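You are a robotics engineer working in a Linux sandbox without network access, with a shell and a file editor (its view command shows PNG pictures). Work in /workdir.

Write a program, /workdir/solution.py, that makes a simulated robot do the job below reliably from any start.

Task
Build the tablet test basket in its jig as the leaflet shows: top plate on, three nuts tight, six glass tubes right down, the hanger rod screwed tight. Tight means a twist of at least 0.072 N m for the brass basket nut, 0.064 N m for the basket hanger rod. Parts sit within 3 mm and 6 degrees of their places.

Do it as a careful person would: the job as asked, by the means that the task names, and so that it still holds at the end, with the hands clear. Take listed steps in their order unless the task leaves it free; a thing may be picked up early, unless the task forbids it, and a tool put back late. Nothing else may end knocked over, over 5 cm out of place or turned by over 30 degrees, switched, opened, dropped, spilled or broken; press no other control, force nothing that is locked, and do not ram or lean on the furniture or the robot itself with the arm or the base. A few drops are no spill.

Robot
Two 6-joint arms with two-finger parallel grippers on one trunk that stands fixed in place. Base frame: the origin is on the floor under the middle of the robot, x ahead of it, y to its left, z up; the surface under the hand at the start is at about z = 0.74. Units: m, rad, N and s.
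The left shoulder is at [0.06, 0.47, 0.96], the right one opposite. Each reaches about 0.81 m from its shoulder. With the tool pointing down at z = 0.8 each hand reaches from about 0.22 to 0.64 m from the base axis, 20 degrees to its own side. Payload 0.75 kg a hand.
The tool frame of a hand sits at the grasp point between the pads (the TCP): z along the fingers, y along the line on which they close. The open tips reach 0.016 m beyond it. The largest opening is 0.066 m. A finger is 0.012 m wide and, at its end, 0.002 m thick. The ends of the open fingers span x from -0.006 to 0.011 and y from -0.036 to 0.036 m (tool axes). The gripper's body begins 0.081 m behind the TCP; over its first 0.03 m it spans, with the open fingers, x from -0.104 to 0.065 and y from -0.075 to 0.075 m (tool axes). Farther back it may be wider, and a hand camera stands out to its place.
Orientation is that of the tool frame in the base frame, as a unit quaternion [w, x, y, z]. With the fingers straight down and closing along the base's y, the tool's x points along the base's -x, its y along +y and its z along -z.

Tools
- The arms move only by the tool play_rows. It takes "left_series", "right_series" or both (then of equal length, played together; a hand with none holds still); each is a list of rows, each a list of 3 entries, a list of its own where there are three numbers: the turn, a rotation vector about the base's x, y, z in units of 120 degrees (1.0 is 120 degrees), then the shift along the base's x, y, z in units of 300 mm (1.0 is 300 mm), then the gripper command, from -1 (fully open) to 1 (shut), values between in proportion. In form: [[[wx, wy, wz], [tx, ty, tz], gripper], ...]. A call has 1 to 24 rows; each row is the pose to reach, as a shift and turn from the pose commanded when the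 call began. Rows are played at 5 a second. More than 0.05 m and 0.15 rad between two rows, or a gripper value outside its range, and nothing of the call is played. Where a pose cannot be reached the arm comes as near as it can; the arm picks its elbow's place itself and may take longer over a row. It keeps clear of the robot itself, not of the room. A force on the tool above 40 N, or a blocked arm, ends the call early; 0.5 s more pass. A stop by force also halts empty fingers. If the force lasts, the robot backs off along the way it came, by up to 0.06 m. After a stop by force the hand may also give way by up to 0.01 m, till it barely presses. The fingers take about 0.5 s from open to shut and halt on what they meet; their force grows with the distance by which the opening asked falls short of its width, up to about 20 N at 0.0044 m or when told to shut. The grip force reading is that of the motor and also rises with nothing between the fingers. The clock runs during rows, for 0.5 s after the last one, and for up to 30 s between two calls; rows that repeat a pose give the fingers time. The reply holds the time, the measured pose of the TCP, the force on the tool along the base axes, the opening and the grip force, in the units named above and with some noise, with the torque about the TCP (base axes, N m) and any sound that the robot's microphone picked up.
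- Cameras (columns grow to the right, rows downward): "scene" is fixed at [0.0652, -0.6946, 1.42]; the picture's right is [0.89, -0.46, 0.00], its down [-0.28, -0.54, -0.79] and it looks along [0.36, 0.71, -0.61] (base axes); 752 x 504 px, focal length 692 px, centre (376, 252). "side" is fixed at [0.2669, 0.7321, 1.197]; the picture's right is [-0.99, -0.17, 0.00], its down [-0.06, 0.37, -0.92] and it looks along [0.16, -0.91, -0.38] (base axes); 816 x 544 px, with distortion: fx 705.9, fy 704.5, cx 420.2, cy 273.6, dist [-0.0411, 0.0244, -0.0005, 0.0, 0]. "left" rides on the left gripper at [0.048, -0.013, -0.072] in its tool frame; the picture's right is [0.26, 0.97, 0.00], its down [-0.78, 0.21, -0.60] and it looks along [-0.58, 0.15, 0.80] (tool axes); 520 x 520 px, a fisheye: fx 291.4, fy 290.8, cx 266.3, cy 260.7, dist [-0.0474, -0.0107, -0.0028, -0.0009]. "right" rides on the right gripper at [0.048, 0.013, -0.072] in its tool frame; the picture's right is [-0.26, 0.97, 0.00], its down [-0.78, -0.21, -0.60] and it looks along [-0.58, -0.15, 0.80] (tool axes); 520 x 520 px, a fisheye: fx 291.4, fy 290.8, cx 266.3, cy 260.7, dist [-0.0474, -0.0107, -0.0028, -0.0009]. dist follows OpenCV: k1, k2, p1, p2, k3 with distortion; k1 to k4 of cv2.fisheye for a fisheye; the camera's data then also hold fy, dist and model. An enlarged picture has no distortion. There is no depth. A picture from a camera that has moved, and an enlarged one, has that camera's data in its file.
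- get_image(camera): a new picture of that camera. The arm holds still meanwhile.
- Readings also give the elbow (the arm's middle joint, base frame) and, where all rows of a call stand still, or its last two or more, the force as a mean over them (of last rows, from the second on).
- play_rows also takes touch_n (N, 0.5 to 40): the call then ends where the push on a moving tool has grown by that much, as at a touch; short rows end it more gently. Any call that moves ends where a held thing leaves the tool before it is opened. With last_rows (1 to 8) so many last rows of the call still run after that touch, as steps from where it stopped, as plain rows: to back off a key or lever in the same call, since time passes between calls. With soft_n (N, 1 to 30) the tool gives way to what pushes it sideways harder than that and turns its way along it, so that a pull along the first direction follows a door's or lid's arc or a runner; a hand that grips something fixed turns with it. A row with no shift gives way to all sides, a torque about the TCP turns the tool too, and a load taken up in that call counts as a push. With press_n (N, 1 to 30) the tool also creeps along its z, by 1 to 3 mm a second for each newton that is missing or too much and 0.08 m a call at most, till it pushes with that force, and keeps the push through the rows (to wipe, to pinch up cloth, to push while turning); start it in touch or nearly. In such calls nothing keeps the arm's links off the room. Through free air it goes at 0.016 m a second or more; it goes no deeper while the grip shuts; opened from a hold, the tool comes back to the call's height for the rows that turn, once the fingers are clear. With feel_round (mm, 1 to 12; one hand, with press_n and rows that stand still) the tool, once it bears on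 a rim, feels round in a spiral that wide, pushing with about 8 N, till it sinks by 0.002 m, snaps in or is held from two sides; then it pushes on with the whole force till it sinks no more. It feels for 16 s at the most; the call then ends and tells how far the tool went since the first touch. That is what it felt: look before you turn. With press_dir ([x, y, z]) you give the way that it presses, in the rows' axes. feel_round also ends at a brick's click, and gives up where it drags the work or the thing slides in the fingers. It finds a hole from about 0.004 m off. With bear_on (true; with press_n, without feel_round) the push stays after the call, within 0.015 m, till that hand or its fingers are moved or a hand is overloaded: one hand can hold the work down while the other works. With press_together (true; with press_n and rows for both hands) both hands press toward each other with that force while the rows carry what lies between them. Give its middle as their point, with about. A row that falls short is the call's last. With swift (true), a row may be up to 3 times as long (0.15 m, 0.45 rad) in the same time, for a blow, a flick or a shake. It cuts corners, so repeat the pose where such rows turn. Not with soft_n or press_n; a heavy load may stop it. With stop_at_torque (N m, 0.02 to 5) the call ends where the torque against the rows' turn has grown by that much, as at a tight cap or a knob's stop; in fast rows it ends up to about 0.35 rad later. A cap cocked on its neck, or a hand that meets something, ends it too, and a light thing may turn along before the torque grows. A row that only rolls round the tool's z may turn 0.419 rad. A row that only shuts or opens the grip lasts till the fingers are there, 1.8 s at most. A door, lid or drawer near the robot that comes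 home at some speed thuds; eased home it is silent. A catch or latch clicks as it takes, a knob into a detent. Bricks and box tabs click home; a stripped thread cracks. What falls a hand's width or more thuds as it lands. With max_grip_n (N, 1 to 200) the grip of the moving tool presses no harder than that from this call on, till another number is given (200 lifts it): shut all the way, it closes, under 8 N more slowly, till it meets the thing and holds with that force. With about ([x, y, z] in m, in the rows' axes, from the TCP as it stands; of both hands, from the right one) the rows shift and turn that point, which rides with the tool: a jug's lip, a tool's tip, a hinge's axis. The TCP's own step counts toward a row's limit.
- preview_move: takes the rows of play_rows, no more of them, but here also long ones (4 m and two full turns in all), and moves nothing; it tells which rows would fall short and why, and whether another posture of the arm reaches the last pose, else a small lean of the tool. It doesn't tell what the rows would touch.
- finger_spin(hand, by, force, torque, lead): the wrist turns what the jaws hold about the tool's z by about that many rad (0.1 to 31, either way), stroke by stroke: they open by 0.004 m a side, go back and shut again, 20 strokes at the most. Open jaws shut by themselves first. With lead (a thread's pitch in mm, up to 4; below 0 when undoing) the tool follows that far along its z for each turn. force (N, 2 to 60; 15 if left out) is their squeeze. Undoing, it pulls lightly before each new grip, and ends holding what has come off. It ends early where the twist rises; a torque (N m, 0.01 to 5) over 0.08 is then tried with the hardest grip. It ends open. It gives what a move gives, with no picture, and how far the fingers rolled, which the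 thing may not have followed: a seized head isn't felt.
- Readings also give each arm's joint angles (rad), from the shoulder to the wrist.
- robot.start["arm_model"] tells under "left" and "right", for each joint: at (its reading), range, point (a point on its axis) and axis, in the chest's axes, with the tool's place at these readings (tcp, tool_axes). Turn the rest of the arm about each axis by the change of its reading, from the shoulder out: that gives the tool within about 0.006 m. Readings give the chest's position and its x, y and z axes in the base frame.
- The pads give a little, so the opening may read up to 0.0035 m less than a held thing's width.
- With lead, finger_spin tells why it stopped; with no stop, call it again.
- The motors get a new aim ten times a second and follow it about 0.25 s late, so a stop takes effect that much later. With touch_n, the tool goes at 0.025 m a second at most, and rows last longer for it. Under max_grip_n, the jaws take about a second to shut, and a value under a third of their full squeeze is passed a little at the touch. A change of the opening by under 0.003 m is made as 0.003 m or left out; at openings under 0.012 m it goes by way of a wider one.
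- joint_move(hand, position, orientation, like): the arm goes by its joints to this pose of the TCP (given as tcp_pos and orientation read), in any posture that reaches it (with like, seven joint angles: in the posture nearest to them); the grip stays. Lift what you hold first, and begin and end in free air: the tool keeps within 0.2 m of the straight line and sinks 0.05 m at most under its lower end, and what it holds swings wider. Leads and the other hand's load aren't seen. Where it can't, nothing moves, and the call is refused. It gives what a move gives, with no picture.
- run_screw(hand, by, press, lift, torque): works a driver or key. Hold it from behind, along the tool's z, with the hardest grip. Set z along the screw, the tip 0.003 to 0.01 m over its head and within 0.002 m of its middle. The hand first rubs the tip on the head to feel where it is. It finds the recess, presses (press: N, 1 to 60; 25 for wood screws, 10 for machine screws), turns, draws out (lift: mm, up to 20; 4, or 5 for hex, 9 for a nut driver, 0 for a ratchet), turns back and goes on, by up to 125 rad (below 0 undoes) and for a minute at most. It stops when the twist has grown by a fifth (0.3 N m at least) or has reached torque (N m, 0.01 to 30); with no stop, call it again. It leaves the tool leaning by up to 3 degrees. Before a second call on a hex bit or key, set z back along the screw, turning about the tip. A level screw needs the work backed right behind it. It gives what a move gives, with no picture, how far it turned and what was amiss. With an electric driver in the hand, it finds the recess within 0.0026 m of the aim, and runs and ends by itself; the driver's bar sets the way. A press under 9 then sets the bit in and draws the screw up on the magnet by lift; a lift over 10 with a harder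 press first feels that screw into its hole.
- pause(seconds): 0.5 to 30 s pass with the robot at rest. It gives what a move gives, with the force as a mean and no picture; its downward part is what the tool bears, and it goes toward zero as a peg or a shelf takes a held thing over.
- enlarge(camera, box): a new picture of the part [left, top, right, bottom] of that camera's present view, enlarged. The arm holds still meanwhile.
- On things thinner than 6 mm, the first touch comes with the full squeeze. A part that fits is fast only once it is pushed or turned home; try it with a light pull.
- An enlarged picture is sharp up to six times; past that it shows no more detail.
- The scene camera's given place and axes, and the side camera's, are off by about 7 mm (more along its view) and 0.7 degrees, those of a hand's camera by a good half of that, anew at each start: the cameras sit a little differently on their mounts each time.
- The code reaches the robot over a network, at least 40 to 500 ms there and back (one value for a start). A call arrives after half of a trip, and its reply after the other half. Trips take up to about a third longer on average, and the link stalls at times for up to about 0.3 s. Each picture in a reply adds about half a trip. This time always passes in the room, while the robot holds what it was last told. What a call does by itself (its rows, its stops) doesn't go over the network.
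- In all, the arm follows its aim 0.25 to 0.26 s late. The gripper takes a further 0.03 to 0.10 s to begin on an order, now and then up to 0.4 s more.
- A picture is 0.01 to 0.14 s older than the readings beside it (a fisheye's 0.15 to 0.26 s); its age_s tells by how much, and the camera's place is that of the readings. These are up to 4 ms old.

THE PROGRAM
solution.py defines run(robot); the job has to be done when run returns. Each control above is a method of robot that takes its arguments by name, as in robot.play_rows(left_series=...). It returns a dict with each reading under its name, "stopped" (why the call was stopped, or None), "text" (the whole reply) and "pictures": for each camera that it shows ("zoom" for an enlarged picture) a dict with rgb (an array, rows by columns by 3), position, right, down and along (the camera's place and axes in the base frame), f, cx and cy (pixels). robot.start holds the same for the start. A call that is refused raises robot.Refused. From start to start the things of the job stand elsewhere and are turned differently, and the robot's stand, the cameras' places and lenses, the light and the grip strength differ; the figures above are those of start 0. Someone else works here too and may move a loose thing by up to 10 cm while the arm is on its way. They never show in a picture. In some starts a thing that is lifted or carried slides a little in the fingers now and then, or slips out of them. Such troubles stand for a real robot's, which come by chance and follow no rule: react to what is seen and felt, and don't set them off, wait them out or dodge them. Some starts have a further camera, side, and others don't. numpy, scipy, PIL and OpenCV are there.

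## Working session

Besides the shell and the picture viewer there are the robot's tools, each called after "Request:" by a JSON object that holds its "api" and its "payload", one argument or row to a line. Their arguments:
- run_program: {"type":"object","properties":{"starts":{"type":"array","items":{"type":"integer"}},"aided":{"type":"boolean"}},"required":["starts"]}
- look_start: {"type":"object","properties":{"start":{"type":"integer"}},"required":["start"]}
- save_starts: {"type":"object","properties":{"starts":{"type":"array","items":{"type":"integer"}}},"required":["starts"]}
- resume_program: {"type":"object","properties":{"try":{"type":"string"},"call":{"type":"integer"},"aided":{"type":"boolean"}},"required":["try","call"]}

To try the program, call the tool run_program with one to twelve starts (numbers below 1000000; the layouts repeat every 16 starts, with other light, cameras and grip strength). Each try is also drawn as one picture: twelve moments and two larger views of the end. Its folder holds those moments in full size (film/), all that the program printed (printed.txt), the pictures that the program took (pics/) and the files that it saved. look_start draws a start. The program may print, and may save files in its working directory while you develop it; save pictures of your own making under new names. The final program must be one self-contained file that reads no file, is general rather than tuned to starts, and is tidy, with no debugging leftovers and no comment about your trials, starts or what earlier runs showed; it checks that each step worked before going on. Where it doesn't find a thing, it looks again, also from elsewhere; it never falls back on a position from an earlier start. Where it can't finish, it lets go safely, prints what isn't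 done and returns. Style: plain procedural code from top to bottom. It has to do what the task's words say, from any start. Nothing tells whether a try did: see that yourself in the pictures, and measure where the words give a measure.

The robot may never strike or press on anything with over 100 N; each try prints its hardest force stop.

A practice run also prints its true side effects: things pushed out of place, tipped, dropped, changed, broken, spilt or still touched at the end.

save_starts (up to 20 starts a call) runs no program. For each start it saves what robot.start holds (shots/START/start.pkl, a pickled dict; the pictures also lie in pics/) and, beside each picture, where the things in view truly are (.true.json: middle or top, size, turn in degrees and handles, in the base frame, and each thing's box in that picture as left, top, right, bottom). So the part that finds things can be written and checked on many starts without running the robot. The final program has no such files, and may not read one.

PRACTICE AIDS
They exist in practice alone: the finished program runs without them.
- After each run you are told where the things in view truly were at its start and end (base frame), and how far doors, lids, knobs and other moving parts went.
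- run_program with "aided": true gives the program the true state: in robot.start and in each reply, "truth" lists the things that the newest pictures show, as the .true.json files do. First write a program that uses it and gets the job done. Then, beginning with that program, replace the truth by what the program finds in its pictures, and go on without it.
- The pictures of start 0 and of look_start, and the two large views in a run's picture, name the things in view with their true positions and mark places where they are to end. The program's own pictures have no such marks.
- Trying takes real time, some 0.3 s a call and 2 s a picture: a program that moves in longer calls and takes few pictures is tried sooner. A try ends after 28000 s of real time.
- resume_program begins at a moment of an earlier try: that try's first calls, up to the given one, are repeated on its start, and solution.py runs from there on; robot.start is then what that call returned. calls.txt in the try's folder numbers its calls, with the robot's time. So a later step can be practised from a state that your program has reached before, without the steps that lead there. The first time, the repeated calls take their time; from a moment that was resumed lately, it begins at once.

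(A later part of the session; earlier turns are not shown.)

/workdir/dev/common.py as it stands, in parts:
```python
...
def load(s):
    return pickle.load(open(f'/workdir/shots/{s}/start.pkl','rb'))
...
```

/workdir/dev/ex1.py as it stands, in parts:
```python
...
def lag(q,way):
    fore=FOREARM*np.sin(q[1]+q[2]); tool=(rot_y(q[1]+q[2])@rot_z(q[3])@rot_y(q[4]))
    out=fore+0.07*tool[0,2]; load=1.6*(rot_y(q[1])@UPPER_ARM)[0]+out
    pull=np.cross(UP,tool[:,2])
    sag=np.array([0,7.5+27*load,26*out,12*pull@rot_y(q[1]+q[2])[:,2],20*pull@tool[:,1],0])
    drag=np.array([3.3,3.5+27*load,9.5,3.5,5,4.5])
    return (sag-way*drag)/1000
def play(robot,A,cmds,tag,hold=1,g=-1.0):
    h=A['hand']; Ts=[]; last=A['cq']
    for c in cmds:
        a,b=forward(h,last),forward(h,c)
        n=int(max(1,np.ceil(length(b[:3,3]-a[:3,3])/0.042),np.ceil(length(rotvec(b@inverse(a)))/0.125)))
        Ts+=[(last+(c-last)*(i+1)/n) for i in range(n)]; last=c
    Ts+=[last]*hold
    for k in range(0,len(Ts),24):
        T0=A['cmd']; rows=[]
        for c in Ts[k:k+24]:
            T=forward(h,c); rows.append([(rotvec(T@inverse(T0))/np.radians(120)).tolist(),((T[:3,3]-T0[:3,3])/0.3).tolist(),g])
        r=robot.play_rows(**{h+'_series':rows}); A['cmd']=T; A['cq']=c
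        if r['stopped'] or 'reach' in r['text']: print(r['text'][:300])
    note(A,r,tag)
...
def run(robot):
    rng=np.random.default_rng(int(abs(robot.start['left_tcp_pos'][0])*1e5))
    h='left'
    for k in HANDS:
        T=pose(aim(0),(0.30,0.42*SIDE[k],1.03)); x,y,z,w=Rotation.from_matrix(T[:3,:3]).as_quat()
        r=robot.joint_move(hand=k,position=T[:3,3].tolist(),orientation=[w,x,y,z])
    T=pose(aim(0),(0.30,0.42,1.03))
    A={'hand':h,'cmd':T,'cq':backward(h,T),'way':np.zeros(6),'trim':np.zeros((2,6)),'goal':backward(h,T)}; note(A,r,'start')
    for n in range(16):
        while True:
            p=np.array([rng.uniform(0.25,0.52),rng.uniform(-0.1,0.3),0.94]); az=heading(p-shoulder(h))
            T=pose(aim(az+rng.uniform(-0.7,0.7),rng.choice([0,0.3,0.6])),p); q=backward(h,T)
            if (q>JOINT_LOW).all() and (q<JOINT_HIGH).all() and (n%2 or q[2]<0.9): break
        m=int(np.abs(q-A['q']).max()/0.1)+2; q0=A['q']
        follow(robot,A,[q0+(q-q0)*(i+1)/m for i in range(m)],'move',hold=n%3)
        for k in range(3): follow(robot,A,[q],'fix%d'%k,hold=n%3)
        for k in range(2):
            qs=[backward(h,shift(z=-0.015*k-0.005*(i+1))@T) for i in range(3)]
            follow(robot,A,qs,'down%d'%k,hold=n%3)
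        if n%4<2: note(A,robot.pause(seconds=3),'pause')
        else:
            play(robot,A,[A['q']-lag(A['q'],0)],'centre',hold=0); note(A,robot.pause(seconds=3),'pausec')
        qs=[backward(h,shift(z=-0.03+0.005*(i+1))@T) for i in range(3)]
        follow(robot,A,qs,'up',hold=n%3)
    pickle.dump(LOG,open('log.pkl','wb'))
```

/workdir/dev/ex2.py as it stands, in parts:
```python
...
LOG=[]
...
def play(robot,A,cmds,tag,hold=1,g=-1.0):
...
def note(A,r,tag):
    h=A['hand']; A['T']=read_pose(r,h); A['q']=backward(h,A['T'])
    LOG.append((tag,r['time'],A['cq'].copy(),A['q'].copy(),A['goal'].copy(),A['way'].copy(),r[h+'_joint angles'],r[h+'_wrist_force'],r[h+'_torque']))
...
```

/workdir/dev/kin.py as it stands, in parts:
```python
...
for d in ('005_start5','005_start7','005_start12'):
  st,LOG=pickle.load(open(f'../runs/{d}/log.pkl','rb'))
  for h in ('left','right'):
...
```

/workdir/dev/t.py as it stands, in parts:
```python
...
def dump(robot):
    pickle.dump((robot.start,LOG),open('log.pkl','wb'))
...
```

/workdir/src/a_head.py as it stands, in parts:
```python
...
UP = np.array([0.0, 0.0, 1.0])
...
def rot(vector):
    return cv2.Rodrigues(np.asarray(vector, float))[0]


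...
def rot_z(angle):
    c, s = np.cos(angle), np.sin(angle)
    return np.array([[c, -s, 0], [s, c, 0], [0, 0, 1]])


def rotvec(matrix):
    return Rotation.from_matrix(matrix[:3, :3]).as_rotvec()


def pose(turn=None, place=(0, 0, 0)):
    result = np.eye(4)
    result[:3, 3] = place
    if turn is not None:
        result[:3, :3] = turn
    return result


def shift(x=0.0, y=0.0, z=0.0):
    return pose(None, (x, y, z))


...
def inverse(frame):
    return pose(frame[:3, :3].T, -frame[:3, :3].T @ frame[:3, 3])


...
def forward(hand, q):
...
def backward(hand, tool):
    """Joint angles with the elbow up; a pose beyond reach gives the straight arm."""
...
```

```bash
cd /workdir/dev; cat > an3.py <<'EOF'
exec(open('../src/a_head.py').read()); import pickle
L=pickle.load(open('../runs/009_start5/log.pkl','rb')); prev=None
f=lambda v,k='%6.2f':' '.join(k%x for x in v)
for tag,t,cq,q,goal,way,ja,F,Q in L[44:75]+L[124:]:
    j=np.array(ja)[[0,1,3,4,5,6]]*[-1,1,1,-1,1,-1]; T=forward('left',q); C=forward('left',cq); 
    if prev is not None: print(tag.ljust(3),'dj',f((j-prev)*1e3,'%3.0f'),'| lag',f((j-cq)*1e3,'%3.0f'),'| cmd',f(C[:3,3]*1e3,'%7.2f'),'eul',f(Rotation.from_matrix(C[:3,:3]).as_euler('xyz',degrees=True),'%7.2f'),'t',t)
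    prev=j
EOF
python an3.py
```

```text
j0  dj   4   5  -2   1   3   0 | lag  -7   3  21  -1  -7  -4 | cmd  527.06  277.87 1021.61 eul  165.57   10.30  166.97 t 56.9
j0  dj   5   2  -2   0   0   0 | lag  -6   5  19  -1  -7  -4 | cmd  527.83  279.74 1021.61 eul  165.57   10.30  167.20 t 58.1
j0  dj   5   0   0   0   0   5 | lag  -5   5  19  -1  -7   1 | cmd  528.58  281.61 1021.61 eul  165.57   10.30  167.43 t 59.2
j0  dj   4   0   0   2   0   0 | lag  -5   5  19   1  -7   1 | cmd  529.33  283.49 1021.61 eul  165.57   10.30  167.66 t 60.4
j0  dj   3   0   0   0   0   0 | lag  -6   5  19   1  -7   1 | cmd  530.08  285.37 1021.61 eul  165.57   10.30  167.89 t 61.6
j0  dj   4   0  -1   0   0   0 | lag  -6   5  18   1  -7   1 | cmd  530.81  287.25 1021.61 eul  165.57   10.30  168.12 t 62.7
j1  dj   3   7  -7  -3   7   0 | lag  -3   8  11  -2   0   1 | cmd  531.03  287.14 1019.60 eul  165.51   10.08  168.11 t 63.9
j1  dj   0   0   2   0   0   0 | lag  -3   4  13  -2   0   1 | cmd  531.23  287.03 1017.60 eul  165.45    9.86  168.10 t 65.1
j1  dj   0   0   0   0  -5   0 | lag  -3  -0  13  -2  -5   1 | cmd  531.43  286.92 1015.59 eul  165.38    9.64  168.09 t 66.2
j1  dj   0   7   0   0   4  -2 | lag  -3   3  13  -2  -1  -1 | cmd  531.63  286.82 1013.58 eul  165.32    9.42  168.08 t 67.4
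j1  dj   0   0   0   0   0   0 | lag  -3  -1  13  -2  -1  -1 | cmd  531.81  286.72 1011.57 eul  165.26    9.20  168.07 t 68.6
j1  dj   0   2   1   0  -6   0 | lag  -3  -3  14  -2  -7  -1 | cmd  531.99  286.63 1009.55 eul  165.19    8.98  168.06 t 69.8
j2  dj   0   5  -1   0   2   0 | lag  -3   2  17  -2  -5  -1 | cmd  532.67  286.27 1010.82 eul  165.26    9.20  168.07 t 70.9
j2  dj   2   3  -7   0   5   4 | lag  -1   5  14  -2   0   3 | cmd  533.34  285.92 1012.08 eul  165.32    9.42  168.08 t 72.1
j2  dj   0   2  -4   0   0   0 | lag  -1   7  14  -2   0   3 | cmd  534.01  285.57 1013.35 eul  165.38    9.64  168.09 t 73.3
j2  dj   0   0   0   0  -5   0 | lag  -1   7  18  -2  -5   3 | cmd  534.67  285.22 1014.62 eul  165.45    9.86  168.10 t 74.4
j2  dj   0   0   0   0   0   0 | lag  -1   7  22  -2  -5   3 | cmd  535.33  284.88 1015.89 eul  165.51   10.08  168.11 t 75.6
j2  dj   0   2 -12   0   4   0 | lag  -1   9  14  -2  -1   3 | cmd  535.98  284.53 1017.17 eul  165.57   10.30  168.12 t 76.8
j3  dj   0  -2   0   0   0   0 | lag  -1   7  14  -6  -1   3 | cmd  536.33  285.21 1017.40 eul  165.35   10.36  168.08 t 78.0
j3  dj   0   2   0   7  -2   0 | lag  -1   9  14  -3  -3   3 | cmd  536.68  285.88 1017.63 eul  165.12   10.43  168.05 t 79.1
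j3  dj   0   0   2   0  -4   0 | lag  -1   9  16  -7  -7   3 | cmd  537.03  286.56 1017.87 eul  164.90   10.49  168.01 t 80.3
j3  dj   0   0   0   1   0   0 | lag  -1   9  16 -10  -7   3 | cmd  537.38  287.23 1018.11 eul  164.68   10.55  167.98 t 81.5
j3  dj   0   0   1   9   2  -4 | lag  -1   9  17  -5  -5  -1 | cmd  537.73  287.91 1018.35 eul  164.45   10.61  167.94 t 82.6
j3  dj   0   0   2   9  -3   2 | lag  -1   9  19  -0  -8   1 | cmd  538.08  288.58 1018.60 eul  164.23   10.67  167.90 t 83.8
j4  dj   0   0   0   0   0   0 | lag  -1   9  19  -0 -12   1 | cmd  537.38  288.97 1018.53 eul  164.17   10.46  167.96 t 85.0
j4  dj   0   0  -3  -4  12   3 | lag  -1   9  16  -4  -4   4 | cmd  536.69  289.35 1018.45 eul  164.11   10.25  168.02 t 86.1
j4  dj   0   0   0   0   0  -3 | lag  -1   9  16  -4  -8   1 | cmd  535.99  289.74 1018.38 eul  164.05   10.04  168.09 t 87.3
j4  dj   0   0  -2   2   5  -2 | lag  -1   9  14  -2  -7  -1 | cmd  535.29  290.12 1018.32 eul  163.99    9.83  168.15 t 88.5
j4  dj   0   0   2   0   0   0 | lag  -1   9  16  -2 -11  -1 | cmd  534.60  290.51 1018.26 eul  163.93    9.62  168.21 t 89.6
j4  dj   0   1  -2  -2   7   4 | lag  -1  10  14  -4  -8   3 | cmd  533.90  290.89 1018.20 eul  163.87    9.41  168.27 t 90.8
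s0.01 dj -25 332 -555 -21 -38  -6 | lag  -2  -4  35  -1 -22  -3 | cmd  622.46  222.46 1016.83 eul  169.45   22.95  167.86 t 149.9
j0  dj   4   2  -5   0   3   0 | lag  -2  -2  30  -1 -19  -3 | cmd  623.45  224.71 1016.83 eul  169.45   22.95  168.09 t 151.0
j0  dj   5   2  -4  -1   4   0 | lag  -1  -0  26  -2 -15  -3 | cmd  624.42  226.97 1016.83 eul  169.45   22.95  168.32 t 152.2
j0  dj   5   1  -2  -2   0   2 | lag  -0   1  24  -4 -15  -1 | cmd  625.39  229.23 1016.83 eul  169.45   22.95  168.55 t 153.4
j0  dj   4   2   0   2   3   4 | lag  -0   3  24  -2 -12   3 | cmd  626.35  231.49 1016.83 eul  169.45   22.95  168.78 t 154.5
j0  dj   5  -2   2   0  -2   0 | lag   1   1  26  -2 -14   3 | cmd  627.30  233.76 1016.83 eul  169.45   22.95  169.01 t 155.7
j0  dj   4   2  -2   0   2   1 | lag   1   3  24  -2 -12   4 | cmd  628.24  236.03 1016.83 eul  169.45   22.95  169.24 t 156.9
j1  dj   0  -5  13   0  -7  -1 | lag   1  -6  37  -2 -19   3 | cmd  628.44  235.93 1014.38 eul  169.38   22.73  169.21 t 158.0
j1  dj   0  16 -25   0  12   0 | lag   1   6  12  -2  -7   3 | cmd  628.62  235.83 1011.93 eul  169.31   22.51  169.18 t 159.2
j1  dj   0  -4   9   0  -3  -2 | lag   1  -2  21  -2 -10   1 | cmd  628.80  235.73 1009.48 eul  169.23   22.29  169.15 t 160.4
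j1  dj   0  14 -16  -2   9   2 | lag   1   8   5  -4  -1   3 | cmd  628.97  235.65 1007.03 eul  169.16   22.07  169.13 t 161.5
j1  dj   0  -3  12   0  -6  -2 | lag   1   1  17  -4  -7   1 | cmd  629.14  235.56 1004.58 eul  169.09   21.85  169.10 t 162.7
j1  dj   0 -11  28   0 -17  -4 | lag   1 -14  45  -4 -24  -3 | cmd  629.29  235.48 1002.13 eul  169.02   21.63  169.07 t 163.9
j2  dj   0  18 -31   0  16   6 | lag   1   4  18  -4  -8   3 | cmd  629.69  235.27 1003.53 eul  169.09   21.85  169.10 t 165.0
j2  dj   0   0   3   0  -2  -2 | lag   1   4  25  -4 -10   1 | cmd  630.09  235.06 1004.94 eul  169.16   22.07  169.13 t 166.2
j2  dj   0   5 -12   0   5   2 | lag   1   9  17  -4  -5   3 | cmd  630.49  234.85 1006.35 eul  169.23   22.29  169.15 t 167.4
j2  dj   0  -7  18  -2 -10  -2 | lag   1   2  39  -6 -15   1 | cmd  630.88  234.65 1007.75 eul  169.31   22.51  169.18 t 168.6
j2  dj   0   5 -13   2   5   2 | lag   1   7  30  -4 -10   3 | cmd  631.26  234.44 1009.16 eul  169.38   22.73  169.21 t 169.7
j2  dj   1  -5  14  -2  -9  -2 | lag   2   2  48  -6 -19   1 | cmd  631.64  234.24 1010.58 eul  169.45   22.95  169.24 t 170.9
j3  dj   0   3  -7   5   4   2 | lag   2   5  41  -5 -15   3 | cmd  631.94  234.95 1010.80 eul  169.22   23.01  169.20 t 172.1
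j3  dj   0   5 -10   0   3   1 | lag   2  10  31  -9 -12   4 | cmd  632.25  235.65 1011.03 eul  168.99   23.08  169.17 t 173.2
j3  dj   0   0   0   7   2  -3 | lag   2  10  31  -6 -10   1 | cmd  632.55  236.35 1011.26 eul  168.76   23.14  169.14 t 174.4
j3  dj   0   6 -14   6   5   3 | lag   2  16  17  -4  -5   4 | cmd  632.85  237.05 1011.49 eul  168.53   23.21  169.10 t 175.6
j3  dj   0   0  -2   0   0   0 | lag   2  16  15  -8  -5   4 | cmd  633.15  237.75 1011.72 eul  168.30   23.27  169.07 t 176.7
j3  dj   0  -9  19   3 -10  -3 | lag   2   7  34  -9 -15   1 | cmd  633.45  238.45 1011.96 eul  168.06   23.33  169.03 t 177.9
j4  dj   0   9 -24   2  17   5 | lag   2  16  10  -7  -2   6 | cmd  632.79  238.81 1011.71 eul  168.01   23.12  169.08 t 179.1
j4  dj   0  -4  10   0  -5   0 | lag   2  12  20  -7 -11   6 | cmd  632.12  239.18 1011.46 eul  167.96   22.91  169.13 t 180.2
j4  dj   0  -2   2   2   0  -5 | lag   2  10  22  -5 -15   1 | cmd  631.46  239.55 1011.21 eul  167.91   22.69  169.18 t 181.4
j4  dj   0   7 -16   1  14   2 | lag   2  17   6  -4  -5   3 | cmd  630.79  239.92 1010.96 eul  167.86   22.48  169.23 t 182.6
j4  dj   0 -12  28   0 -12  -4 | lag   2   5  34  -4 -21  -1 | cmd  630.13  240.29 1010.72 eul  167.81   22.27  169.28 t 183.7
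j4  dj   0   0   2   0   0   0 | lag   2   5  36  -4 -25  -1 | cmd  629.46  240.65 1010.48 eul  167.76   22.05  169.33 t 184.9
j5  dj   0  -1   5   0  -2  -2 | lag   2   4  41  -4 -27  -7 | cmd  629.46  240.65 1010.48 eul  167.67   22.00  169.09 t 186.1
j5  dj   0  -4   6   0   3   9 | lag   2  -0  47  -4 -24  -2 | cmd  629.46  240.65 1010.48 eul  167.58   21.95  168.85 t 187.2
j5  dj   0   0   3   0   0   0 | lag   2  -0  50  -4 -24  -6 | cmd  629.46  240.65 1010.48 eul  167.49   21.91  168.61 t 188.4
j5  dj   0  14 -28   2  14  11 | lag   2  14  22  -2 -10   1 | cmd  629.46  240.65 1010.48 eul  167.40   21.86  168.36 t 189.6
j5  dj   0   0   0   0   2   1 | lag   2  14  22  -2  -8  -2 | cmd  629.46  240.65 1010.48 eul  167.31   21.81  168.12 t 190.8
j5  dj   0   0   0   0   0   0 | lag   2  14  22  -2  -8  -6 | cmd  629.46  240.65 1010.48 eul  167.22   21.75  167.88 t 191.9
```

```bash
cd /workdir/dev; python - <<'EOF'
s=open('ex1.py').read(); s=s[:s.index('    for n in range(16):')]
s+='''    def raw(Ts,tag):
        T0=A['cmd']
        r=robot.play_rows(left_series=[[(rotvec(T@inverse(T0))/np.radians(120)).tolist(),((T[:3,3]-T0[:3,3])/0.3).tolist(),-1.0] for T in Ts])
        A['cmd']=Ts[-1]; A['cq']=backward(h,Ts[-1]); note(A,r,tag)
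    q=np.array([-0.7,0.62,0.8,0.0,1.5,-0.5]); play(robot,A,[q],'move')
    Y=rot_z(q[0])[:,1]; X=rot_z(q[0])[:,0]
    def turned(T,w): return pose(rot(w)@T[:3,:3],T[:3,3])
    for i in range(8): raw([pose(None,X*0.001)@A['cmd']],'x1')
    for i in range(20): raw([pose(None,X*0.0002)@A['cmd']],'x.2')
    for i in range(30): raw([turned(A['cmd'],Y*0.001)],'p1')
    for i in range(12): raw([turned(A['cmd'],Y*0.051),turned(A['cmd'],Y*0.001),turned(A['cmd'],Y*0.001)],'pback')
    for i in range(10): raw([turned(A['cmd'],-Y*0.012)],'p-12')
    for i in range(30): raw([turned(A['cmd'],UP*0.0015)],'yaw1.5')
    pickle.dump(LOG,open('log.pkl','wb'))
'''
open('ex2.py','w').write(s)
EOF
cat ../src/a_head.py ex2.py > ../solution.py
```

```text
(no output)
```

Request:
{"api": "run_program", "payload": {
  "starts": [5]
}}

```text
start 5: the program ran to its end; ended at 96 s after 113 calls; force stops 0; side effects: none; picture: runs/010_start5/film.png
truly, at the start (base frame, m): basket top plate middle [0.293, 0.216, 0.752], turned 9.0 degrees; glass basket tube middle [0.277, -0.105, 0.787], turned -83.0 degrees; glass basket tube middle [0.283, -0.157, 0.787], turned -83.0 degrees; glass basket tube middle [0.289, -0.209, 0.787], turned -83.0 degrees; glass basket tube middle [0.484, 0.064, 0.779], turned -36.0 degrees; glass basket tube middle [0.471, -0.144, 0.779], turned 156.0 degrees; glass basket tube middle [0.348, -0.202, 0.787], turned -83.0 degrees; brass basket nut middle [0.452, 0.419, 0.746], turned -151.0 degrees; brass basket nut middle [0.388, 0.3, 0.746], turned 9.0 degrees; brass basket nut middle [0.284, 0.11, 0.746], turned 99.0 degrees; basket hanger rod middle [0.461, 0.193, 0.79], turned 88.0 degrees; basket frame middle [0.392, 0.08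, 0.788], turned -90.0 degrees; tube draining board middle [0.313, -0.154, 0.751], turned -83.0 degrees; basket leaflet middle [0.633, -0.024, 0.873], turned -88.0 degrees; hanger stand middle [0.461, 0.193, 0.753], turned -92.0 degrees; red hose plug middle [0.318, 0.555, 0.747], turned -180.0 degrees
truly, at the end (base frame, m): basket top plate middle [0.293, 0.216, 0.752], turned 9.0 degrees; glass basket tube middle [0.277, -0.105, 0.787], turned -83.0 degrees; glass basket tube middle [0.283, -0.157, 0.787], turned -83.0 degrees; glass basket tube middle [0.289, -0.209, 0.787], turned -83.0 degrees; glass basket tube middle [0.484, 0.064, 0.779], turned -36.0 degrees; glass basket tube middle [0.471, -0.144, 0.779], turned 156.0 degrees; glass basket tube middle [0.348, -0.202, 0.787], turned -83.0 degrees; brass basket nut middle [0.452, 0.419, 0.746], turned -151.0 degrees; brass basket nut middle [0.388, 0.3, 0.746], turned 9.0 degrees; brass basket nut middle [0.284, 0.11, 0.746], turned 99.0 degrees; basket hanger rod middle [0.461, 0.193, 0.79], turned 88.0 degrees; basket leaflet middle [0.633, -0.024, 0.873], turned -88.0 degrees; basket frame middle [0.392, 0.08, 0.788], turned -90.0 degrees; hanger stand middle [0.461, 0.193, 0.753], turned -92.0 degrees; tube draining board middle [0.313, -0.154, 0.751], turned -83.0 degrees
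```

```bash
cd /workdir/dev; cat > an3.py <<'EOF'
exec(open('../src/a_head.py').read()); import pickle
L=pickle.load(open('../runs/010_start5/log.pkl','rb')); prev=None
f=lambda v,k='%6.2f':' '.join(k%x for x in v)
for tag,t,cq,q,goal,way,ja,F,Q in L[1:]:
    j=np.array(ja)[[0,1,3,4,5,6]]*[-1,1,1,-1,1,-1]; T=forward('left',q); C=forward('left',cq); 
    if prev is not None: print(tag.ljust(5),'dj',f((j-prev)*1e3,'%3.0f'),'|',f((j-cq)*1e3,'%3.0f'),'|',f(Rotation.from_matrix(C[:3,:3]).as_quat()*1e3,'%5.1f'))
    prev=j
EOF
python an3.py
```

```text
x1    dj   0   7 -16   2   1   0 |  -2   6  20   2  -7   1 |  99.2 988.9 -62.4  91.3
x1    dj   0   7 -16   0   9   0 |  -2   7  14   2  -3   1 |  99.2 988.9 -62.4  91.3
x1    dj   0   7 -14   0   5   0 |  -2   9  11   2  -2   1 |  99.2 988.9 -62.4  91.3
x1    dj   0   3  -7   0   4   0 |  -2   6  14   2  -3   1 |  99.2 988.9 -62.4  91.3
x1    dj   0  11 -21   0  12   0 |  -2  10   4   2   4   1 |  99.2 988.9 -62.4  91.3
x1    dj   0   1  -2   0   0   0 |  -2   5  13   2  -0   1 |  99.2 988.9 -62.4  91.3
x1    dj   0   2  -1   0   0   0 |  -2   1  23   2  -5   1 |  99.2 988.9 -62.4  91.3
x1    dj   0  12 -23   0   9   0 |  -2   7  12   2  -1   1 |  99.2 988.9 -62.4  91.3
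x.2   dj   0   7 -10   0   5   0 |  -2  12   4   2   3   1 |  99.2 988.9 -62.4  91.3
x.2   dj   0   2  -4   0   2   0 |  -2  13   2   2   4   1 |  99.2 988.9 -62.4  91.3
x.2   dj   0   0   0   0   0   0 |  -2  12   5   2   3   1 |  99.2 988.9 -62.4  91.3
x.2   dj   0   0   0   0   0   0 |  -2  10   7   2   2   1 |  99.2 988.9 -62.4  91.3
x.2   dj   0   0  -2   0   3   0 |  -2   9   8   2   3   1 |  99.2 988.9 -62.4  91.3
x.2   dj   0   2  -1   0   0   0 |  -2  10   9   2   2   1 |  99.2 988.9 -62.4  91.3
x.2   dj   0   0   0   0   0   0 |  -2   8  11   2   1   1 |  99.2 988.9 -62.4  91.3
x.2   dj   0   2  -4   0   2   0 |  -2   9  10   2   2   1 |  99.2 988.9 -62.4  91.3
x.2   dj   2  -2   2   0  -2   0 |  -0   6  14   2  -1   1 |  99.2 988.9 -62.4  91.3
x.2   dj   0   0   0   0   0   0 |  -0   4  17   2  -2   1 |  99.2 988.9 -62.4  91.3
x.2   dj   0   0   0   0   0   0 |  -0   3  19   2  -3   1 |  99.2 988.9 -62.4  91.3
x.2   dj   0   3  -5   0   2   0 |  -0   5  16   2  -2   1 |  99.2 988.9 -62.4  91.3
x.2   dj   0   4  -6   0   4   0 |  -0   7  13   2   1   1 |  99.2 988.9 -62.4  91.3
x.2   dj   0   0  -1   0   0   0 |  -0   6  14   2  -0   1 |  99.2 988.9 -62.4  91.3
x.2   dj   0   3  -7   0   3   0 |  -0   7  10   2   2   1 |  99.2 988.9 -62.4  91.3
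x.2   dj   0   0  -2   0   0   0 |  -0   6  10   2   1   1 |  99.2 988.9 -62.4  91.3
x.2   dj   0   2   0   0   0   0 |  -0   7  13   2  -1   1 |  99.2 988.9 -62.4  91.3
x.2   dj   2   0   0   0   0   0 |   2   5  15   2  -2   1 |  99.2 988.9 -62.4  91.3
x.2   dj   0   4 -11   0   5   0 |   2   8   7   2   2   1 |  99.2 988.9 -62.4  91.3
x.2   dj   0   1   0   0   0   0 |   2   8   9   2   1   1 |  99.2 988.9 -62.4  91.3
p1    dj   0   0   0   0   0   0 |   2   6  12   2  -1   1 |  99.2 989.0 -62.2  90.8
p1    dj   0  -1   2   0   0   0 |   2   4  17   2  -4   1 |  99.2 989.0 -61.9  90.4
p1    dj   0   5  -9   0   4   0 |   2   7  11   2  -2   1 |  99.2 989.1 -61.6  90.0
p1    dj   0   0   0   0   0   0 |   2   6  14   2  -4   1 |  99.2 989.1 -61.3  89.6
p1    dj   0  -2   2   0  -2   0 |   2   2  18   2  -9   1 |  99.2 989.2 -61.0  89.2
p1    dj   0   4  -3   0   2   0 |   2   5  18   2  -9   1 |  99.3 989.2 -60.7  88.8
p1    dj   0  10 -19   0  16   0 |   2  13   2   2   5   1 |  99.3 989.3 -60.5  88.4
p1    dj   0   4  -6   0   3   0 |   2  16  -1   2   5   1 |  99.3 989.3 -60.2  88.0
p1    dj   0   0  -1   0   0   0 |   2  14   1   2   3   1 |  99.3 989.4 -59.9  87.6
p1    dj   0  -2   5   0  -2   0 |   2  11   9   2  -2   1 |  99.3 989.4 -59.6  87.2
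p1    dj   0   0   0   0   0   0 |   2   9  12   2  -4   1 |  99.3 989.5 -59.3  86.7
p1    dj   0   0   0   0   0   0 |   2   8  15   2  -6   1 |  99.3 989.5 -59.1  86.3
p1    dj   0   0   0   0   0   0 |   2   6  18   2  -9   1 |  99.3 989.6 -58.8  85.9
p1    dj   0   2  -5   0   4   0 |   2   6  16   2  -7   1 |  99.3 989.6 -58.5  85.5
p1    dj   0  -2   5   0  -2   0 |   2   3  24   2 -12   1 |  99.3 989.7 -58.2  85.1
p1    dj   0   2  -5   0   2   0 |   2   3  22   2 -12   1 |  99.3 989.8 -57.9  84.7
p1    dj   0  14 -27   0  22   0 |   2  16  -2   2   7   1 |  99.3 989.8 -57.7  84.3
p1    dj   0   0   0   0   0   0 |   2  14   1   2   5   1 |  99.3 989.9 -57.4  83.9
p1    dj   0  -4   6   0  -3   0 |   2   8  10   2  -1   1 |  99.3 989.9 -57.1  83.5
p1    dj   0   2  -4   0   2   0 |   2   9   9   2  -1   1 |  99.3 990.0 -56.8  83.1
p1    dj   0   2  -5   0   3   0 |   2   9   7   2  -1   1 |  99.3 990.0 -56.5  82.6
p1    dj   0   0   3   0  -2   0 |   2   8  14   2  -5   1 |  99.3 990.1 -56.3  82.2
p1    dj   0   0   0   0   0   0 |   2   6  17   2  -8   1 |  99.3 990.1 -56.0  81.8
p1    dj   0   0   0   0   0   0 |   2   4  20   2 -10   1 |  99.3 990.2 -55.7  81.4
p1    dj   0   0   0   0   0   0 |   2   3  23   2 -13   1 |  99.4 990.2 -55.4  81.0
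p1    dj   0   3  -8   0  14   0 |   2   4  18   2  -1   1 |  99.4 990.2 -55.1  80.6
p1    dj   0   7 -14   0   6   0 |   2   9   8   2   2   1 |  99.4 990.3 -54.9  80.2
p1    dj   0   0   0   0   0   0 |   2   7  11   2  -0   1 |  99.4 990.3 -54.6  79.8
p1    dj   0   2  -7   0   5   0 |   2   8   7   2   2   1 |  99.4 990.4 -54.3  79.4
p1    dj   0   3  -4   0   2   0 |   2   9   7   2   1   1 |  99.4 990.4 -54.0  78.9
pback dj   0  51 -22  -2  12   0 |   2  58 -12   0  11   1 |  99.4 990.5 -53.7  78.5
pback dj   0 -11  10   5  -5   2 |   2  45   2   5   3   3 |  99.4 990.5 -53.4  78.1
pback dj   0   7  -9  -2   7  -2 |   2  51  -4   3   7   1 |  99.4 990.6 -53.2  77.7
pback dj   0  -7  11  -1  -7   0 |   2  42  11   2  -2   1 |  99.4 990.6 -52.9  77.3
pback dj   0   7 -19   0  10   0 |   2  47  -5   2   5   1 |  99.4 990.7 -52.6  76.9
pback dj   0   6  -2   3   2   2 |   2  51  -3   5   4   3 |  99.4 990.7 -52.3  76.5
pback dj   0 -16  22  -2 -12  -2 |   2  33  22   3 -11   1 |  99.4 990.8 -52.0  76.1
pback dj   0   9 -19  -1  12   0 |   2  40   7   2  -1   1 |  99.4 990.8 -51.8  75.7
pback dj   0  15 -24   3  14   2 |   2  53 -13   5  10   3 |  99.4 990.9 -51.5  75.2
pback dj   0  -3   2   0   2  -2 |   2  48  -8   5   9   1 |  99.4 990.9 -51.2  74.8
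pback dj   0  -9  19   0 -11   0 |   2  37  15   5  -5   1 |  99.4 991.0 -50.9  74.4
pback dj   0  16 -32  -2  18   0 |   2  52 -13   3  11   1 |  99.4 991.0 -50.6  74.0
p-12  dj   0 -16  42   2 -32   2 |   2  58 -14   5  11   3 |  99.4 990.4 -54.0  78.9
p-12  dj   0 -19  37  -2 -26   0 |   2  59 -16   3  16   3 |  99.3 989.9 -57.4  83.9
p-12  dj   0 -23  47   0 -35  -2 |   2  55  -5   3  10   1 |  99.3 989.2 -60.7  88.8
p-12  dj   0 -22  38   2 -33   2 |   2  50   0   5   5   3 |  99.2 988.6 -64.1  93.7
p-12  dj   0 -14  30   0 -26   0 |   2  52  -1   5   6   3 |  99.1 987.9 -67.5  98.6
p-12  dj   0 -20  38  -2 -33   0 |   2  48   7   3  -1   3 |  99.0 987.1 -70.8 103.6
p-12  dj   0 -10  20   2 -16   0 |   2  52  -1   5   8   3 |  99.0 986.4 -74.2 108.5
p-12  dj   0 -16  26  -3 -26   0 |   2  50  -1   2   7   3 |  98.9 985.6 -77.6 113.4
p-12  dj   0 -19  35   1 -32   0 |   2  45   8   3  -1   3 |  98.8 984.7 -80.9 118.3
p-12  dj   0  -7  17   4 -17   0 |   2  51  -0   7   6   3 |  98.7 983.9 -84.3 123.2
yaw1.5 dj   0  -3   0   0  -2   0 |   2  48  -0   6   4   5 |  98.0 983.9 -84.2 123.2
yaw1.5 dj   0   0   0  -2   2   0 |   2  48  -0   4   6   6 |  97.2 984.0 -84.1 123.3
yaw1.5 dj   0   0   0   0   0   0 |   3  48  -0   3   6   8 |  96.5 984.1 -84.0 123.4
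yaw1.5 dj   0   0   0   0  -2   0 |   3  48  -0   3   4  10 |  95.8 984.2 -83.9 123.4
yaw1.5 dj   0   0   0   0   0  -7 |   3  48  -0   2   4   4 |  95.0 984.2 -83.8 123.5
yaw1.5 dj   0   0   0   0   2   0 |   3  48  -0   2   6   6 |  94.3 984.3 -83.7 123.5
yaw1.5 dj   0  -2   0   0  -2   0 |   3  46  -0   1   4   8 |  93.5 984.4 -83.6 123.6
yaw1.5 dj   0   0   0   0   0   0 |   3  46  -0   1   4   9 |  92.8 984.4 -83.5 123.7
yaw1.5 dj   0   0   0   0   0   0 |   4  46  -0   0   4  11 |  92.1 984.5 -83.4 123.7
yaw1.5 dj   0  -2   4   5  -5  -9 |   4  44   4   5  -1   4 |  91.3 984.6 -83.3 123.8
yaw1.5 dj   0   0   1   0   0   0 |   4  44   5   4  -1   6 |  90.6 984.6 -83.2 123.9
yaw1.5 dj  -2   0   0   0   0  -2 |   2  44   5   4  -1   5 |  89.9 984.7 -83.2 123.9
yaw1.5 dj   0  -2   0   0   0   0 |   2  42   5   3  -1   7 |  89.1 984.8 -83.1 124.0
yaw1.5 dj   0   2  -3   0   5  -7 |   2  44   2   3   4   2 |  88.4 984.8 -83.0 124.0
yaw1.5 dj   0   0   0   0   0   0 |   3  44   2   2   4   3 |  87.6 984.9 -82.9 124.1
yaw1.5 dj   0  -2   0   0   0   0 |   3  42   2   2   4   5 |  86.9 985.0 -82.8 124.2
yaw1.5 dj   0   0   0   0   0   0 |   3  42   2   1   4   7 |  86.2 985.0 -82.7 124.2
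yaw1.5 dj   0   0   0   0   0   0 |   3  42   2   1   4   8 |  85.4 985.1 -82.6 124.3
yaw1.5 dj   0   0  -2   0   3   0 |   3  42   0   0   7  10 |  84.7 985.2 -82.5 124.4
yaw1.5 dj   0   0  -2   0   0   0 |   3  42  -2  -0   7  12 |  83.9 985.2 -82.4 124.4
yaw1.5 dj   0   0  -1   0   2  -9 |   4  42  -3  -1   9   4 |  83.2 985.3 -82.3 124.5
yaw1.5 dj   0   0  -2   0   2   0 |   4  42  -5  -1  11   6 |  82.5 985.4 -82.2 124.5
yaw1.5 dj   0   0   0   0   0   0 |   4  42  -5  -2  11   8 |  81.7 985.4 -82.1 124.6
yaw1.5 dj  -2  -3  16   7 -16 -10 |   2  39  11   5  -5  -1 |  81.0 985.5 -82.0 124.7
yaw1.5 dj   0   2  -4  -1   6   0 |   2  41   7   3   1   1 |  80.3 985.5 -81.9 124.7
yaw1.5 dj   0   0   0   0   0   0 |   2  41   7   3   1   3 |  79.5 985.6 -81.8 124.8
yaw1.5 dj   0   0  -2   0   0   0 |   3  41   5   2   1   4 |  78.8 985.7 -81.8 124.9
yaw1.5 dj   0  -2   0   0   0   0 |   3  39   5   2   1   6 |  78.0 985.7 -81.7 124.9
yaw1.5 dj  -3   2  -5   5   5 -11 |  -0  41   0   6   6  -3 |  77.3 985.8 -81.6 125.0
yaw1.5 dj   0  -2   2   0   0   0 |   0  38   3   6   6  -1 |  76.6 985.8 -81.5 125.0
```

```bash
cd /workdir/dev; cat > an5.py <<'EOF'
exec(open('../src/a_head.py').read()); import pickle,warnings; warnings.simplefilter('ignore')
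s=open('ex1.py').read(); exec(s[:s.index('def play')])
rows=[]
for d in ('009_start5','010_start5','008_start5','008_start4','008_start1','008_start0'):
    L=pickle.load(open(f'../runs/{d}/log.pkl','rb'))
    for a,r in zip(L[:-1],L[1:]):
        if 'pause' in r[0]: continue
        j=np.array(r[6])[[0,1,3,4,5,6]]*[-1,1,1,-1,1,-1]; e=j-r[2]-lag(j,0)
        rows.append((forward('left',r[2]),forward('left',a[2]),e,d))
E=np.array([r[2] for r in rows])[:,[0,2,3,4,5]]; E=E-E.mean(0); E/=E.std(0); E=np.clip(E,-1.5,1.5); E/=E.std(0)
R=Rotation.from_matrix([r[0][:3,:3] for r in rows]); P=np.array([r[0][:3,3] for r in rows])
C={'pos':P,'wrist':P-0.19974*R.as_matrix()[:,:,2],'mat':R.as_matrix().reshape(-1,9)}
for n,G in enumerate(Rotation.create_group('O')):
    Q=R*G; C['rv%d'%n]=Q.as_rotvec(); C['q%d'%n]=Q.as_quat(canonical=True)
    C['eu%d'%n]=Q.as_euler('xyz')
fr=np.arange(60,1300,0.15); out=[]
for k,c in C.items():
    for i in range(c.shape[1]):
        S=np.abs(np.exp((2j*np.pi*c[:,i][None]*fr[:,None]).astype(np.complex64))@E.astype(np.float32))/np.sqrt(len(E)); a,b=np.unravel_index(S.argmax(),S.shape)
        out.append((float(S.max().round(1)),k,i,float(fr[a].round(2)),int(b)))
for o in sorted(out)[::-1][:14]: print(o)
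EOF
time python an5.py
```

```text
(7.3, 'mat', 8, 66.75, 3)
(6.5, 'pos', 2, 66.15, 1)
(6.2, 'q2', 0, 75.75, 3)
(6.1, 'q22', 2, 62.55, 2)
(6.0, 'q23', 3, 65.1, 2)
(6.0, 'q14', 1, 62.7, 2)
(6.0, 'q1', 2, 92.55, 2)
(5.9, 'q3', 0, 92.55, 2)
(5.9, 'q15', 0, 62.7, 2)
(5.9, 'q0', 3, 92.55, 2)
(5.9, 'eu20', 0, 1243.35, 2)
(5.9, 'eu13', 0, 1243.35, 2)
(5.8, 'eu8', 0, 291.6, 2)
(5.8, 'eu6', 0, 291.6, 2)
real	1m18.677s
user	1m41.666s
sys	0m4.133s
```

```bash
cd /workdir/dev; python - <<'EOF'
s=open('an5.py').read()
s=s.replace("forward('left',a[2]),e,d))","forward('left',a[3]),e,d))")
a=s.index("C={'pos'"); b=s.index("fr=np")
s=s[:a]+'''C={'dpos':np.array([r[0][:3,3]-r[1][:3,3] for r in rows]),'rel':np.array([rotvec(r[0]@inverse(r[1])) for r in rows]),'relt':np.array([rotvec(inverse(r[1])@r[0]) for r in rows]),'dpost':np.array([(inverse(r[1])@r[0])[:3,3] for r in rows])}
'''+s[b:].replace('np.arange(60,1300,0.15)','np.arange(70,2500,0.3)')
open('an6.py','w').write(s)
EOF
python an6.py; python - <<'EOF'
import pickle
st,LOG=pickle.load(open('/workdir/runs/007_start1/log.pkl','rb'))
print(LOG[4][3]['text'][:600]); print(st['text'][:1500] if 'text' in st else st.keys())
EOF
```

```text
(11.8, 'dpost', 1, 73.0, 0)
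(11.0, 'dpos', 0, 84.1, 0)
(7.9, 'dpos', 1, 73.0, 0)
(6.6, 'dpost', 0, 73.0, 1)
(6.4, 'dpos', 2, 71.5, 1)
(5.5, 'dpost', 2, 71.8, 1)
(3.8, 'rel', 2, 265.3, 0)
(3.5, 'relt', 2, 484.3, 2)
(3.5, 'relt', 0, 217.6, 3)
(3.2, 'rel', 1, 663.4, 4)
(3.1, 'relt', 1, 1844.5, 2)
(3.1, 'rel', 0, 75.4, 0)
time: 6.4
left_tcp_pos: [0.4387, 0.1329, 0.93]
left_orientation: [-0.007, 0.352, 0.936, 0.003]
left_wrist_force: [-4.8, 4.3, -0.3]
left_torque: [-0.06, -0.05, 0.04]
left_width: 0.0659
left_grasp_force: 0.1
left_joint angles: [0.726, 0.579, 0.0, 1.154, 0.0, 1.424, 0.007]
left_elbow: [0.22, 0.328, 1.1782]
right_tcp_pos: [0.3007, -0.4196, 1.025]
right_orientation: [-0.012, 0.002, 1.0, -0.003]
right_wrist_force: [3.5, 0.8, 0.8]
right_torque: [-0.05, 0.09, 0.0]
right_width: 0.0659
right_grasp_force: 0.1
right_joint angles: [0.206, -0.349, 0.0, 2.046, 0.0, 1.47, 0.208]
right_elbow: [0.0141, -0.4798,
time: 0.0
left_tcp_pos: [0.3626, 0.329, 1.0932]
left_orientation: [-0.004, 0.001, 1.0, 0.003]
left_wrist_force: [0.1, -0.3, -0.1]
left_torque: [-0.02, 0.04, -0.01]
left_width: 0.0659
left_grasp_force: 0.1
left_joint angles: [0.436, -0.075, 0.0, 1.546, -0.002, 1.679, 0.433]
left_elbow: [0.0939, 0.454, 1.2638]
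right_tcp_pos: [0.3538, 0.0031, 0.9675]
right_orientation: [-0.004, -0.001, 1.0, -0.006]
right_wrist_force: [-0.8, -1.9, -1.1]
right_torque: [0.01, -0.03, 0.01]
right_width: 0.0659
right_grasp_force: 0.0
right_joint angles: [1.016, 0.852, 0.0, 0.536, 0.0, 1.77, 1.012]
right_elbow: [0.1999, -0.2449, 1.1132]
chest position: [0.0, 0.0002, 0.96]
chest axes: [[1.0, 0.0, 0.0], [0.0, 1.0, 0.0], [0.0, 0.0, 1.0]]
```

```bash
cd /workdir/dev; python - <<'EOF'
s=open('ex2.py').read(); s=s[:s.index("    for i in range(8): raw")]
s+='''    def jm(T,tag):
        x,y,z,w=Rotation.from_matrix(T[:3,:3]).as_quat()
        r=robot.joint_move(hand=h,position=T[:3,3].tolist(),orientation=[w,x,y,z]); A['cmd']=T; A['cq']=backward(h,T); note(A,r,tag)
    for i in range(8): jm(pose(None,X*0.001)@A['cmd'],'Jx1')
    for i in range(16): jm(turned(A['cmd'],Y*0.001),'Jp1')
    for i in range(8): jm(forward(h,A['cq']+[0,0,0,0,0.004,0]),'Jj4')
    for i in range(8): jm(forward(h,A['cq']+[0,0.004,0,0,0,0]),'Jj1')
    for i in range(8): raw([turned(A['cmd'],Y*0.05),A['cmd'],A['cmd']],'back0')
    for i in range(8): raw([turned(A['cmd'],UP*0.05),A['cmd'],A['cmd']],'yback0')
    for i in range(12): raw([shift(z=-0.001)@A['cmd']],'z1')
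    pickle.dump(LOG,open('log.pkl','wb'))
'''
open('ex3.py','w').write(s)
EOF
cat ../src/a_head.py ex3.py > ../solution.py
```

```text
(no output)
```

Request:
{"api": "run_program", "payload": {
  "starts": [5]
}}

```text
start 5: the program ran to its end; ended at 65 s after 71 calls; force stops 0; side effects: none; picture: runs/011_start5/film.png
truly, at the start (base frame, m): basket top plate middle [0.293, 0.216, 0.752], turned 9.0 degrees; glass basket tube middle [0.277, -0.105, 0.787], turned -83.0 degrees; glass basket tube middle [0.283, -0.157, 0.787], turned -83.0 degrees; glass basket tube middle [0.289, -0.209, 0.787], turned -83.0 degrees; glass basket tube middle [0.484, 0.064, 0.779], turned -36.0 degrees; glass basket tube middle [0.471, -0.144, 0.779], turned 156.0 degrees; glass basket tube middle [0.348, -0.202, 0.787], turned -83.0 degrees; brass basket nut middle [0.452, 0.419, 0.746], turned -151.0 degrees; brass basket nut middle [0.388, 0.3, 0.746], turned 9.0 degrees; brass basket nut middle [0.284, 0.11, 0.746], turned 99.0 degrees; basket hanger rod middle [0.461, 0.193, 0.79], turned 88.0 degrees; basket frame middle [0.392, 0.08, 0.788], turned -90.0 degrees; tube draining board middle [0.313, -0.154, 0.751], turned -83.0 degrees; basket leaflet middle [0.633, -0.024, 0.873], turned -88.0 degrees; hanger stand middle [0.461, 0.193, 0.753], turned -92.0 degrees; red hose plug middle [0.318, 0.555, 0.747], turned -180.0 degrees
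truly, at the end (base frame, m): basket top plate middle [0.293, 0.216, 0.752], turned 9.0 degrees; glass basket tube middle [0.277, -0.105, 0.787], turned -83.0 degrees; glass basket tube middle [0.283, -0.157, 0.787], turned -83.0 degrees; glass basket tube middle [0.289, -0.209, 0.787], turned -83.0 degrees; glass basket tube middle [0.484, 0.064, 0.779], turned -36.0 degrees; glass basket tube middle [0.471, -0.144, 0.779], turned 156.0 degrees; glass basket tube middle [0.348, -0.202, 0.787], turned -83.0 degrees; brass basket nut middle [0.452, 0.419, 0.746], turned -151.0 degrees; brass basket nut middle [0.388, 0.3, 0.746], turned 9.0 degrees; brass basket nut middle [0.284, 0.11, 0.746], turned 99.0 degrees; basket hanger rod middle [0.461, 0.193, 0.79], turned 88.0 degrees; basket frame middle [0.392, 0.08, 0.788], turned -90.0 degrees; basket leaflet middle [0.633, -0.024, 0.873], turned -88.0 degrees; hanger stand middle [0.461, 0.193, 0.753], turned -92.0 degrees; tube draining board middle [0.313, -0.154, 0.751], turned -83.0 degrees
```

```bash
cd /workdir/dev; cat > an3.py <<'EOF'
exec(open('../src/a_head.py').read()); import pickle
L=pickle.load(open('../runs/011_start5/log.pkl','rb')); prev=None
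f=lambda v,k='%6.2f':' '.join(k%x for x in v)
for tag,t,cq,q,goal,way,ja,F,Q in L[1:]:
    j=np.array(ja)[[0,1,3,4,5,6]]*[-1,1,1,-1,1,-1]; T=forward('left',q); C=forward('left',cq); 
    if prev is not None: print(tag.ljust(5),f((j-prev)*1e3,'%3.0f'),'|',f((j-cq)*1e3,'%3.0f'),'|',t)
    prev=j
EOF
python an3.py
```

```text
Jx1     0   9 -25   0   9   0 |  -2   8   9   0   2  -1 | 6.8
Jx1     0   0  -1   0   0   0 |  -2   2  18   0  -3  -1 | 7.6
Jx1     0   7 -11   0   4   0 |  -2   4  18   0  -3  -1 | 8.4
Jx1     0  10 -19   0  10   0 |  -2   8   9   0   2  -1 | 9.2
Jx1     0   3  -5   0   2   0 |  -2   4  15   0  -1  -1 | 9.9
Jx1     0  11 -19   0   9   0 |  -2   9   7   0   4  -1 | 10.7
Jx1     0   3  -6   0   0   0 |  -2   6  12   0  -1  -1 | 11.5
Jx1     0   4  -8   0   7   0 |  -2   4  16   0   1  -1 | 12.3
Jp1     0   2  -2   0   0   0 |  -2   4  16   0  -2  -1 | 13.0
Jp1     0   0   0   0   0   0 |  -2   3  19   0  -4  -1 | 13.8
Jp1     0   0  -2   0   0   0 |  -2   2  19   0  -6  -1 | 14.6
Jp1     0   0   0   0   0   0 |  -2   0  22   0  -8  -1 | 15.3
Jp1     0   0   0   0   0   0 |  -2  -1  24   0 -10  -1 | 16.1
Jp1     0   7 -12   2  14   0 |  -2   5  15   2   1  -1 | 16.9
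Jp1     2   1  -2   0   0   0 |  -0   4  16   2  -1  -1 | 17.6
Jp1     0   0   0   0   0   0 |  -0   3  18   2  -3  -1 | 18.4
Jp1     0   0   0   0   0   0 |  -0   1  21   2  -5  -1 | 19.2
Jp1     0   0  -2   0   0   0 |  -0   0  21   2  -7  -1 | 19.9
Jp1     0   0   0   0   0   0 |  -0  -1  24   2 -10  -1 | 20.7
Jp1     0   0   0   0   0   0 |  -0  -3  27   2 -12  -1 | 21.5
Jp1     0   2  -1   0   0   0 |  -0  -2  28   2 -14  -1 | 22.2
Jp1     0   9 -18   0  17   0 |  -0   5  13   2   0  -1 | 23.0
Jp1     0   0  -2   0   0   0 |  -0   4  14   2  -2  -1 | 23.8
Jp1     0   0   0   0   0   0 |  -0   3  16   2  -4  -1 | 24.6
Jj4     0   0   0   0   0   0 |  -0   3  16   2  -8  -1 | 25.3
Jj4     0   2  -1   0   9   0 |  -0   5  15   2  -3  -1 | 26.1
Jj4     0   1  -2   0   7   0 |  -0   6  13   2  -0  -1 | 26.9
Jj4     0   0   0   0   0   0 |  -0   6  13   2  -4  -1 | 27.6
Jj4     0   4  -7   0  12   0 |  -0  10   6   2   4  -1 | 28.4
Jj4     0  -2   2   0   0   0 |  -0   8   8   2  -0  -1 | 29.1
Jj4     0   0   3   0  -2   0 |  -0   8  11   2  -6  -1 | 29.9
Jj4     0   2  -5   0  11   0 |  -0  10   6   2   1  -1 | 30.7
Jj1     0   3   0   0   1   0 |  -0   9   6   2   2  -1 | 31.5
Jj1     0  -1   3   0  -1   0 |  -0   4   9   2   1  -1 | 32.2
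Jj1     0  10  -5   0   1   0 |  -0  10   4   2   2  -1 | 33.0
Jj1     0  -3   4   0  -1   0 |  -0   3   8   2   1  -1 | 33.8
Jj1     0   5   0   0  -2   0 |  -0   4   8   2  -1  -1 | 34.5
Jj1     0   3   0   0   0   0 |  -0   3   8   2  -1  -1 | 35.3
Jj1     0   2   1   0  -2   0 |  -0   1   9   2  -3  -1 | 36.1
Jj1     0  14  -8   0  11   0 |  -0  11   1   2   8  -1 | 36.8
back0   0  28  -4   0   3  -2 |  -0  39  -3   2  11  -3 | 38.0
back0   0   3  -7   0   2   0 |  -0  42 -10   2  13  -3 | 39.2
back0   0   6  14  -2  -4   0 |  -0  48   4   0   9  -3 | 40.3
back0   0   0  -5  -2   0   0 |  -0  48  -1  -2   9  -3 | 41.5
back0   0   1  -7   2   6   0 |  -0  49  -8   0  15  -3 | 42.7
back0   0  -1   3   3  -2   2 |  -0  48  -5   3  13  -1 | 43.8
back0   0  -6  25  -1 -16  -2 |  -0  42  20   2  -3  -3 | 45.0
back0   0   4 -25  -2  11   0 |  -0  46  -5   0   8  -3 | 46.2
yback0   0   2   0   2   0  -3 |  -0  48  -5   2   8  -6 | 47.4
yback0  -2  -4  11  -2  -4   3 |  -2  44   6   0   4  -3 | 48.7
yback0   0   0   0   0  -3  -3 |  -2  44   6   0   1  -6 | 49.9
yback0   0  -2   3  -2  -4   3 |  -2  42   9  -2  -3  -3 | 51.0
yback0   0  -1   6   2  -3  -1 |  -2  41  15   0  -6  -4 | 52.2
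yback0   0   0   0   0   0   0 |  -2  41  15   0  -6  -4 | 53.4
yback0   0   0   0   2   0  -2 |  -2  41  15   2  -6  -6 | 54.5
yback0   2  -2  -4   0   5  -2 |  -0  39  11   2  -1  -8 | 55.7
z1     -2   0   0   0  -4   5 |  -2  40   6   2  -1  -3 | 56.6
z1      2   0   0  -2   0   2 |  -0  41   0   0   4  -1 | 57.3
z1      0   0   2   0   0   0 |  -0  42  -3   0   8  -1 | 58.1
z1      0  -4   9   0  -7   0 |  -0  39   0   0   5  -1 | 58.9
z1      0   2  -2   0   2   0 |  -0  42  -7   0  11  -1 | 59.6
z1      0  -3  12   0  -8   0 |  -0  40  -0   0   8  -1 | 60.4
z1      0   0   0   0   0   0 |  -0  41  -5   0  12  -1 | 61.2
z1      0   0   2   0  -2   0 |  -0  42  -8   0  14  -1 | 62.0
z1      0  -2   7   0  -7   2 |  -0  41  -6   0  11   1 | 62.8
z1      0   0   3   0  -2   0 |  -0  42  -8   0  13   1 | 63.6
z1      0  -2   4  -2  -5   0 |  -0  41  -9  -2  12   1 | 64.3
z1      0  -2  14   0  -9   0 |  -0  40  -0  -2   7   1 | 65.1
```

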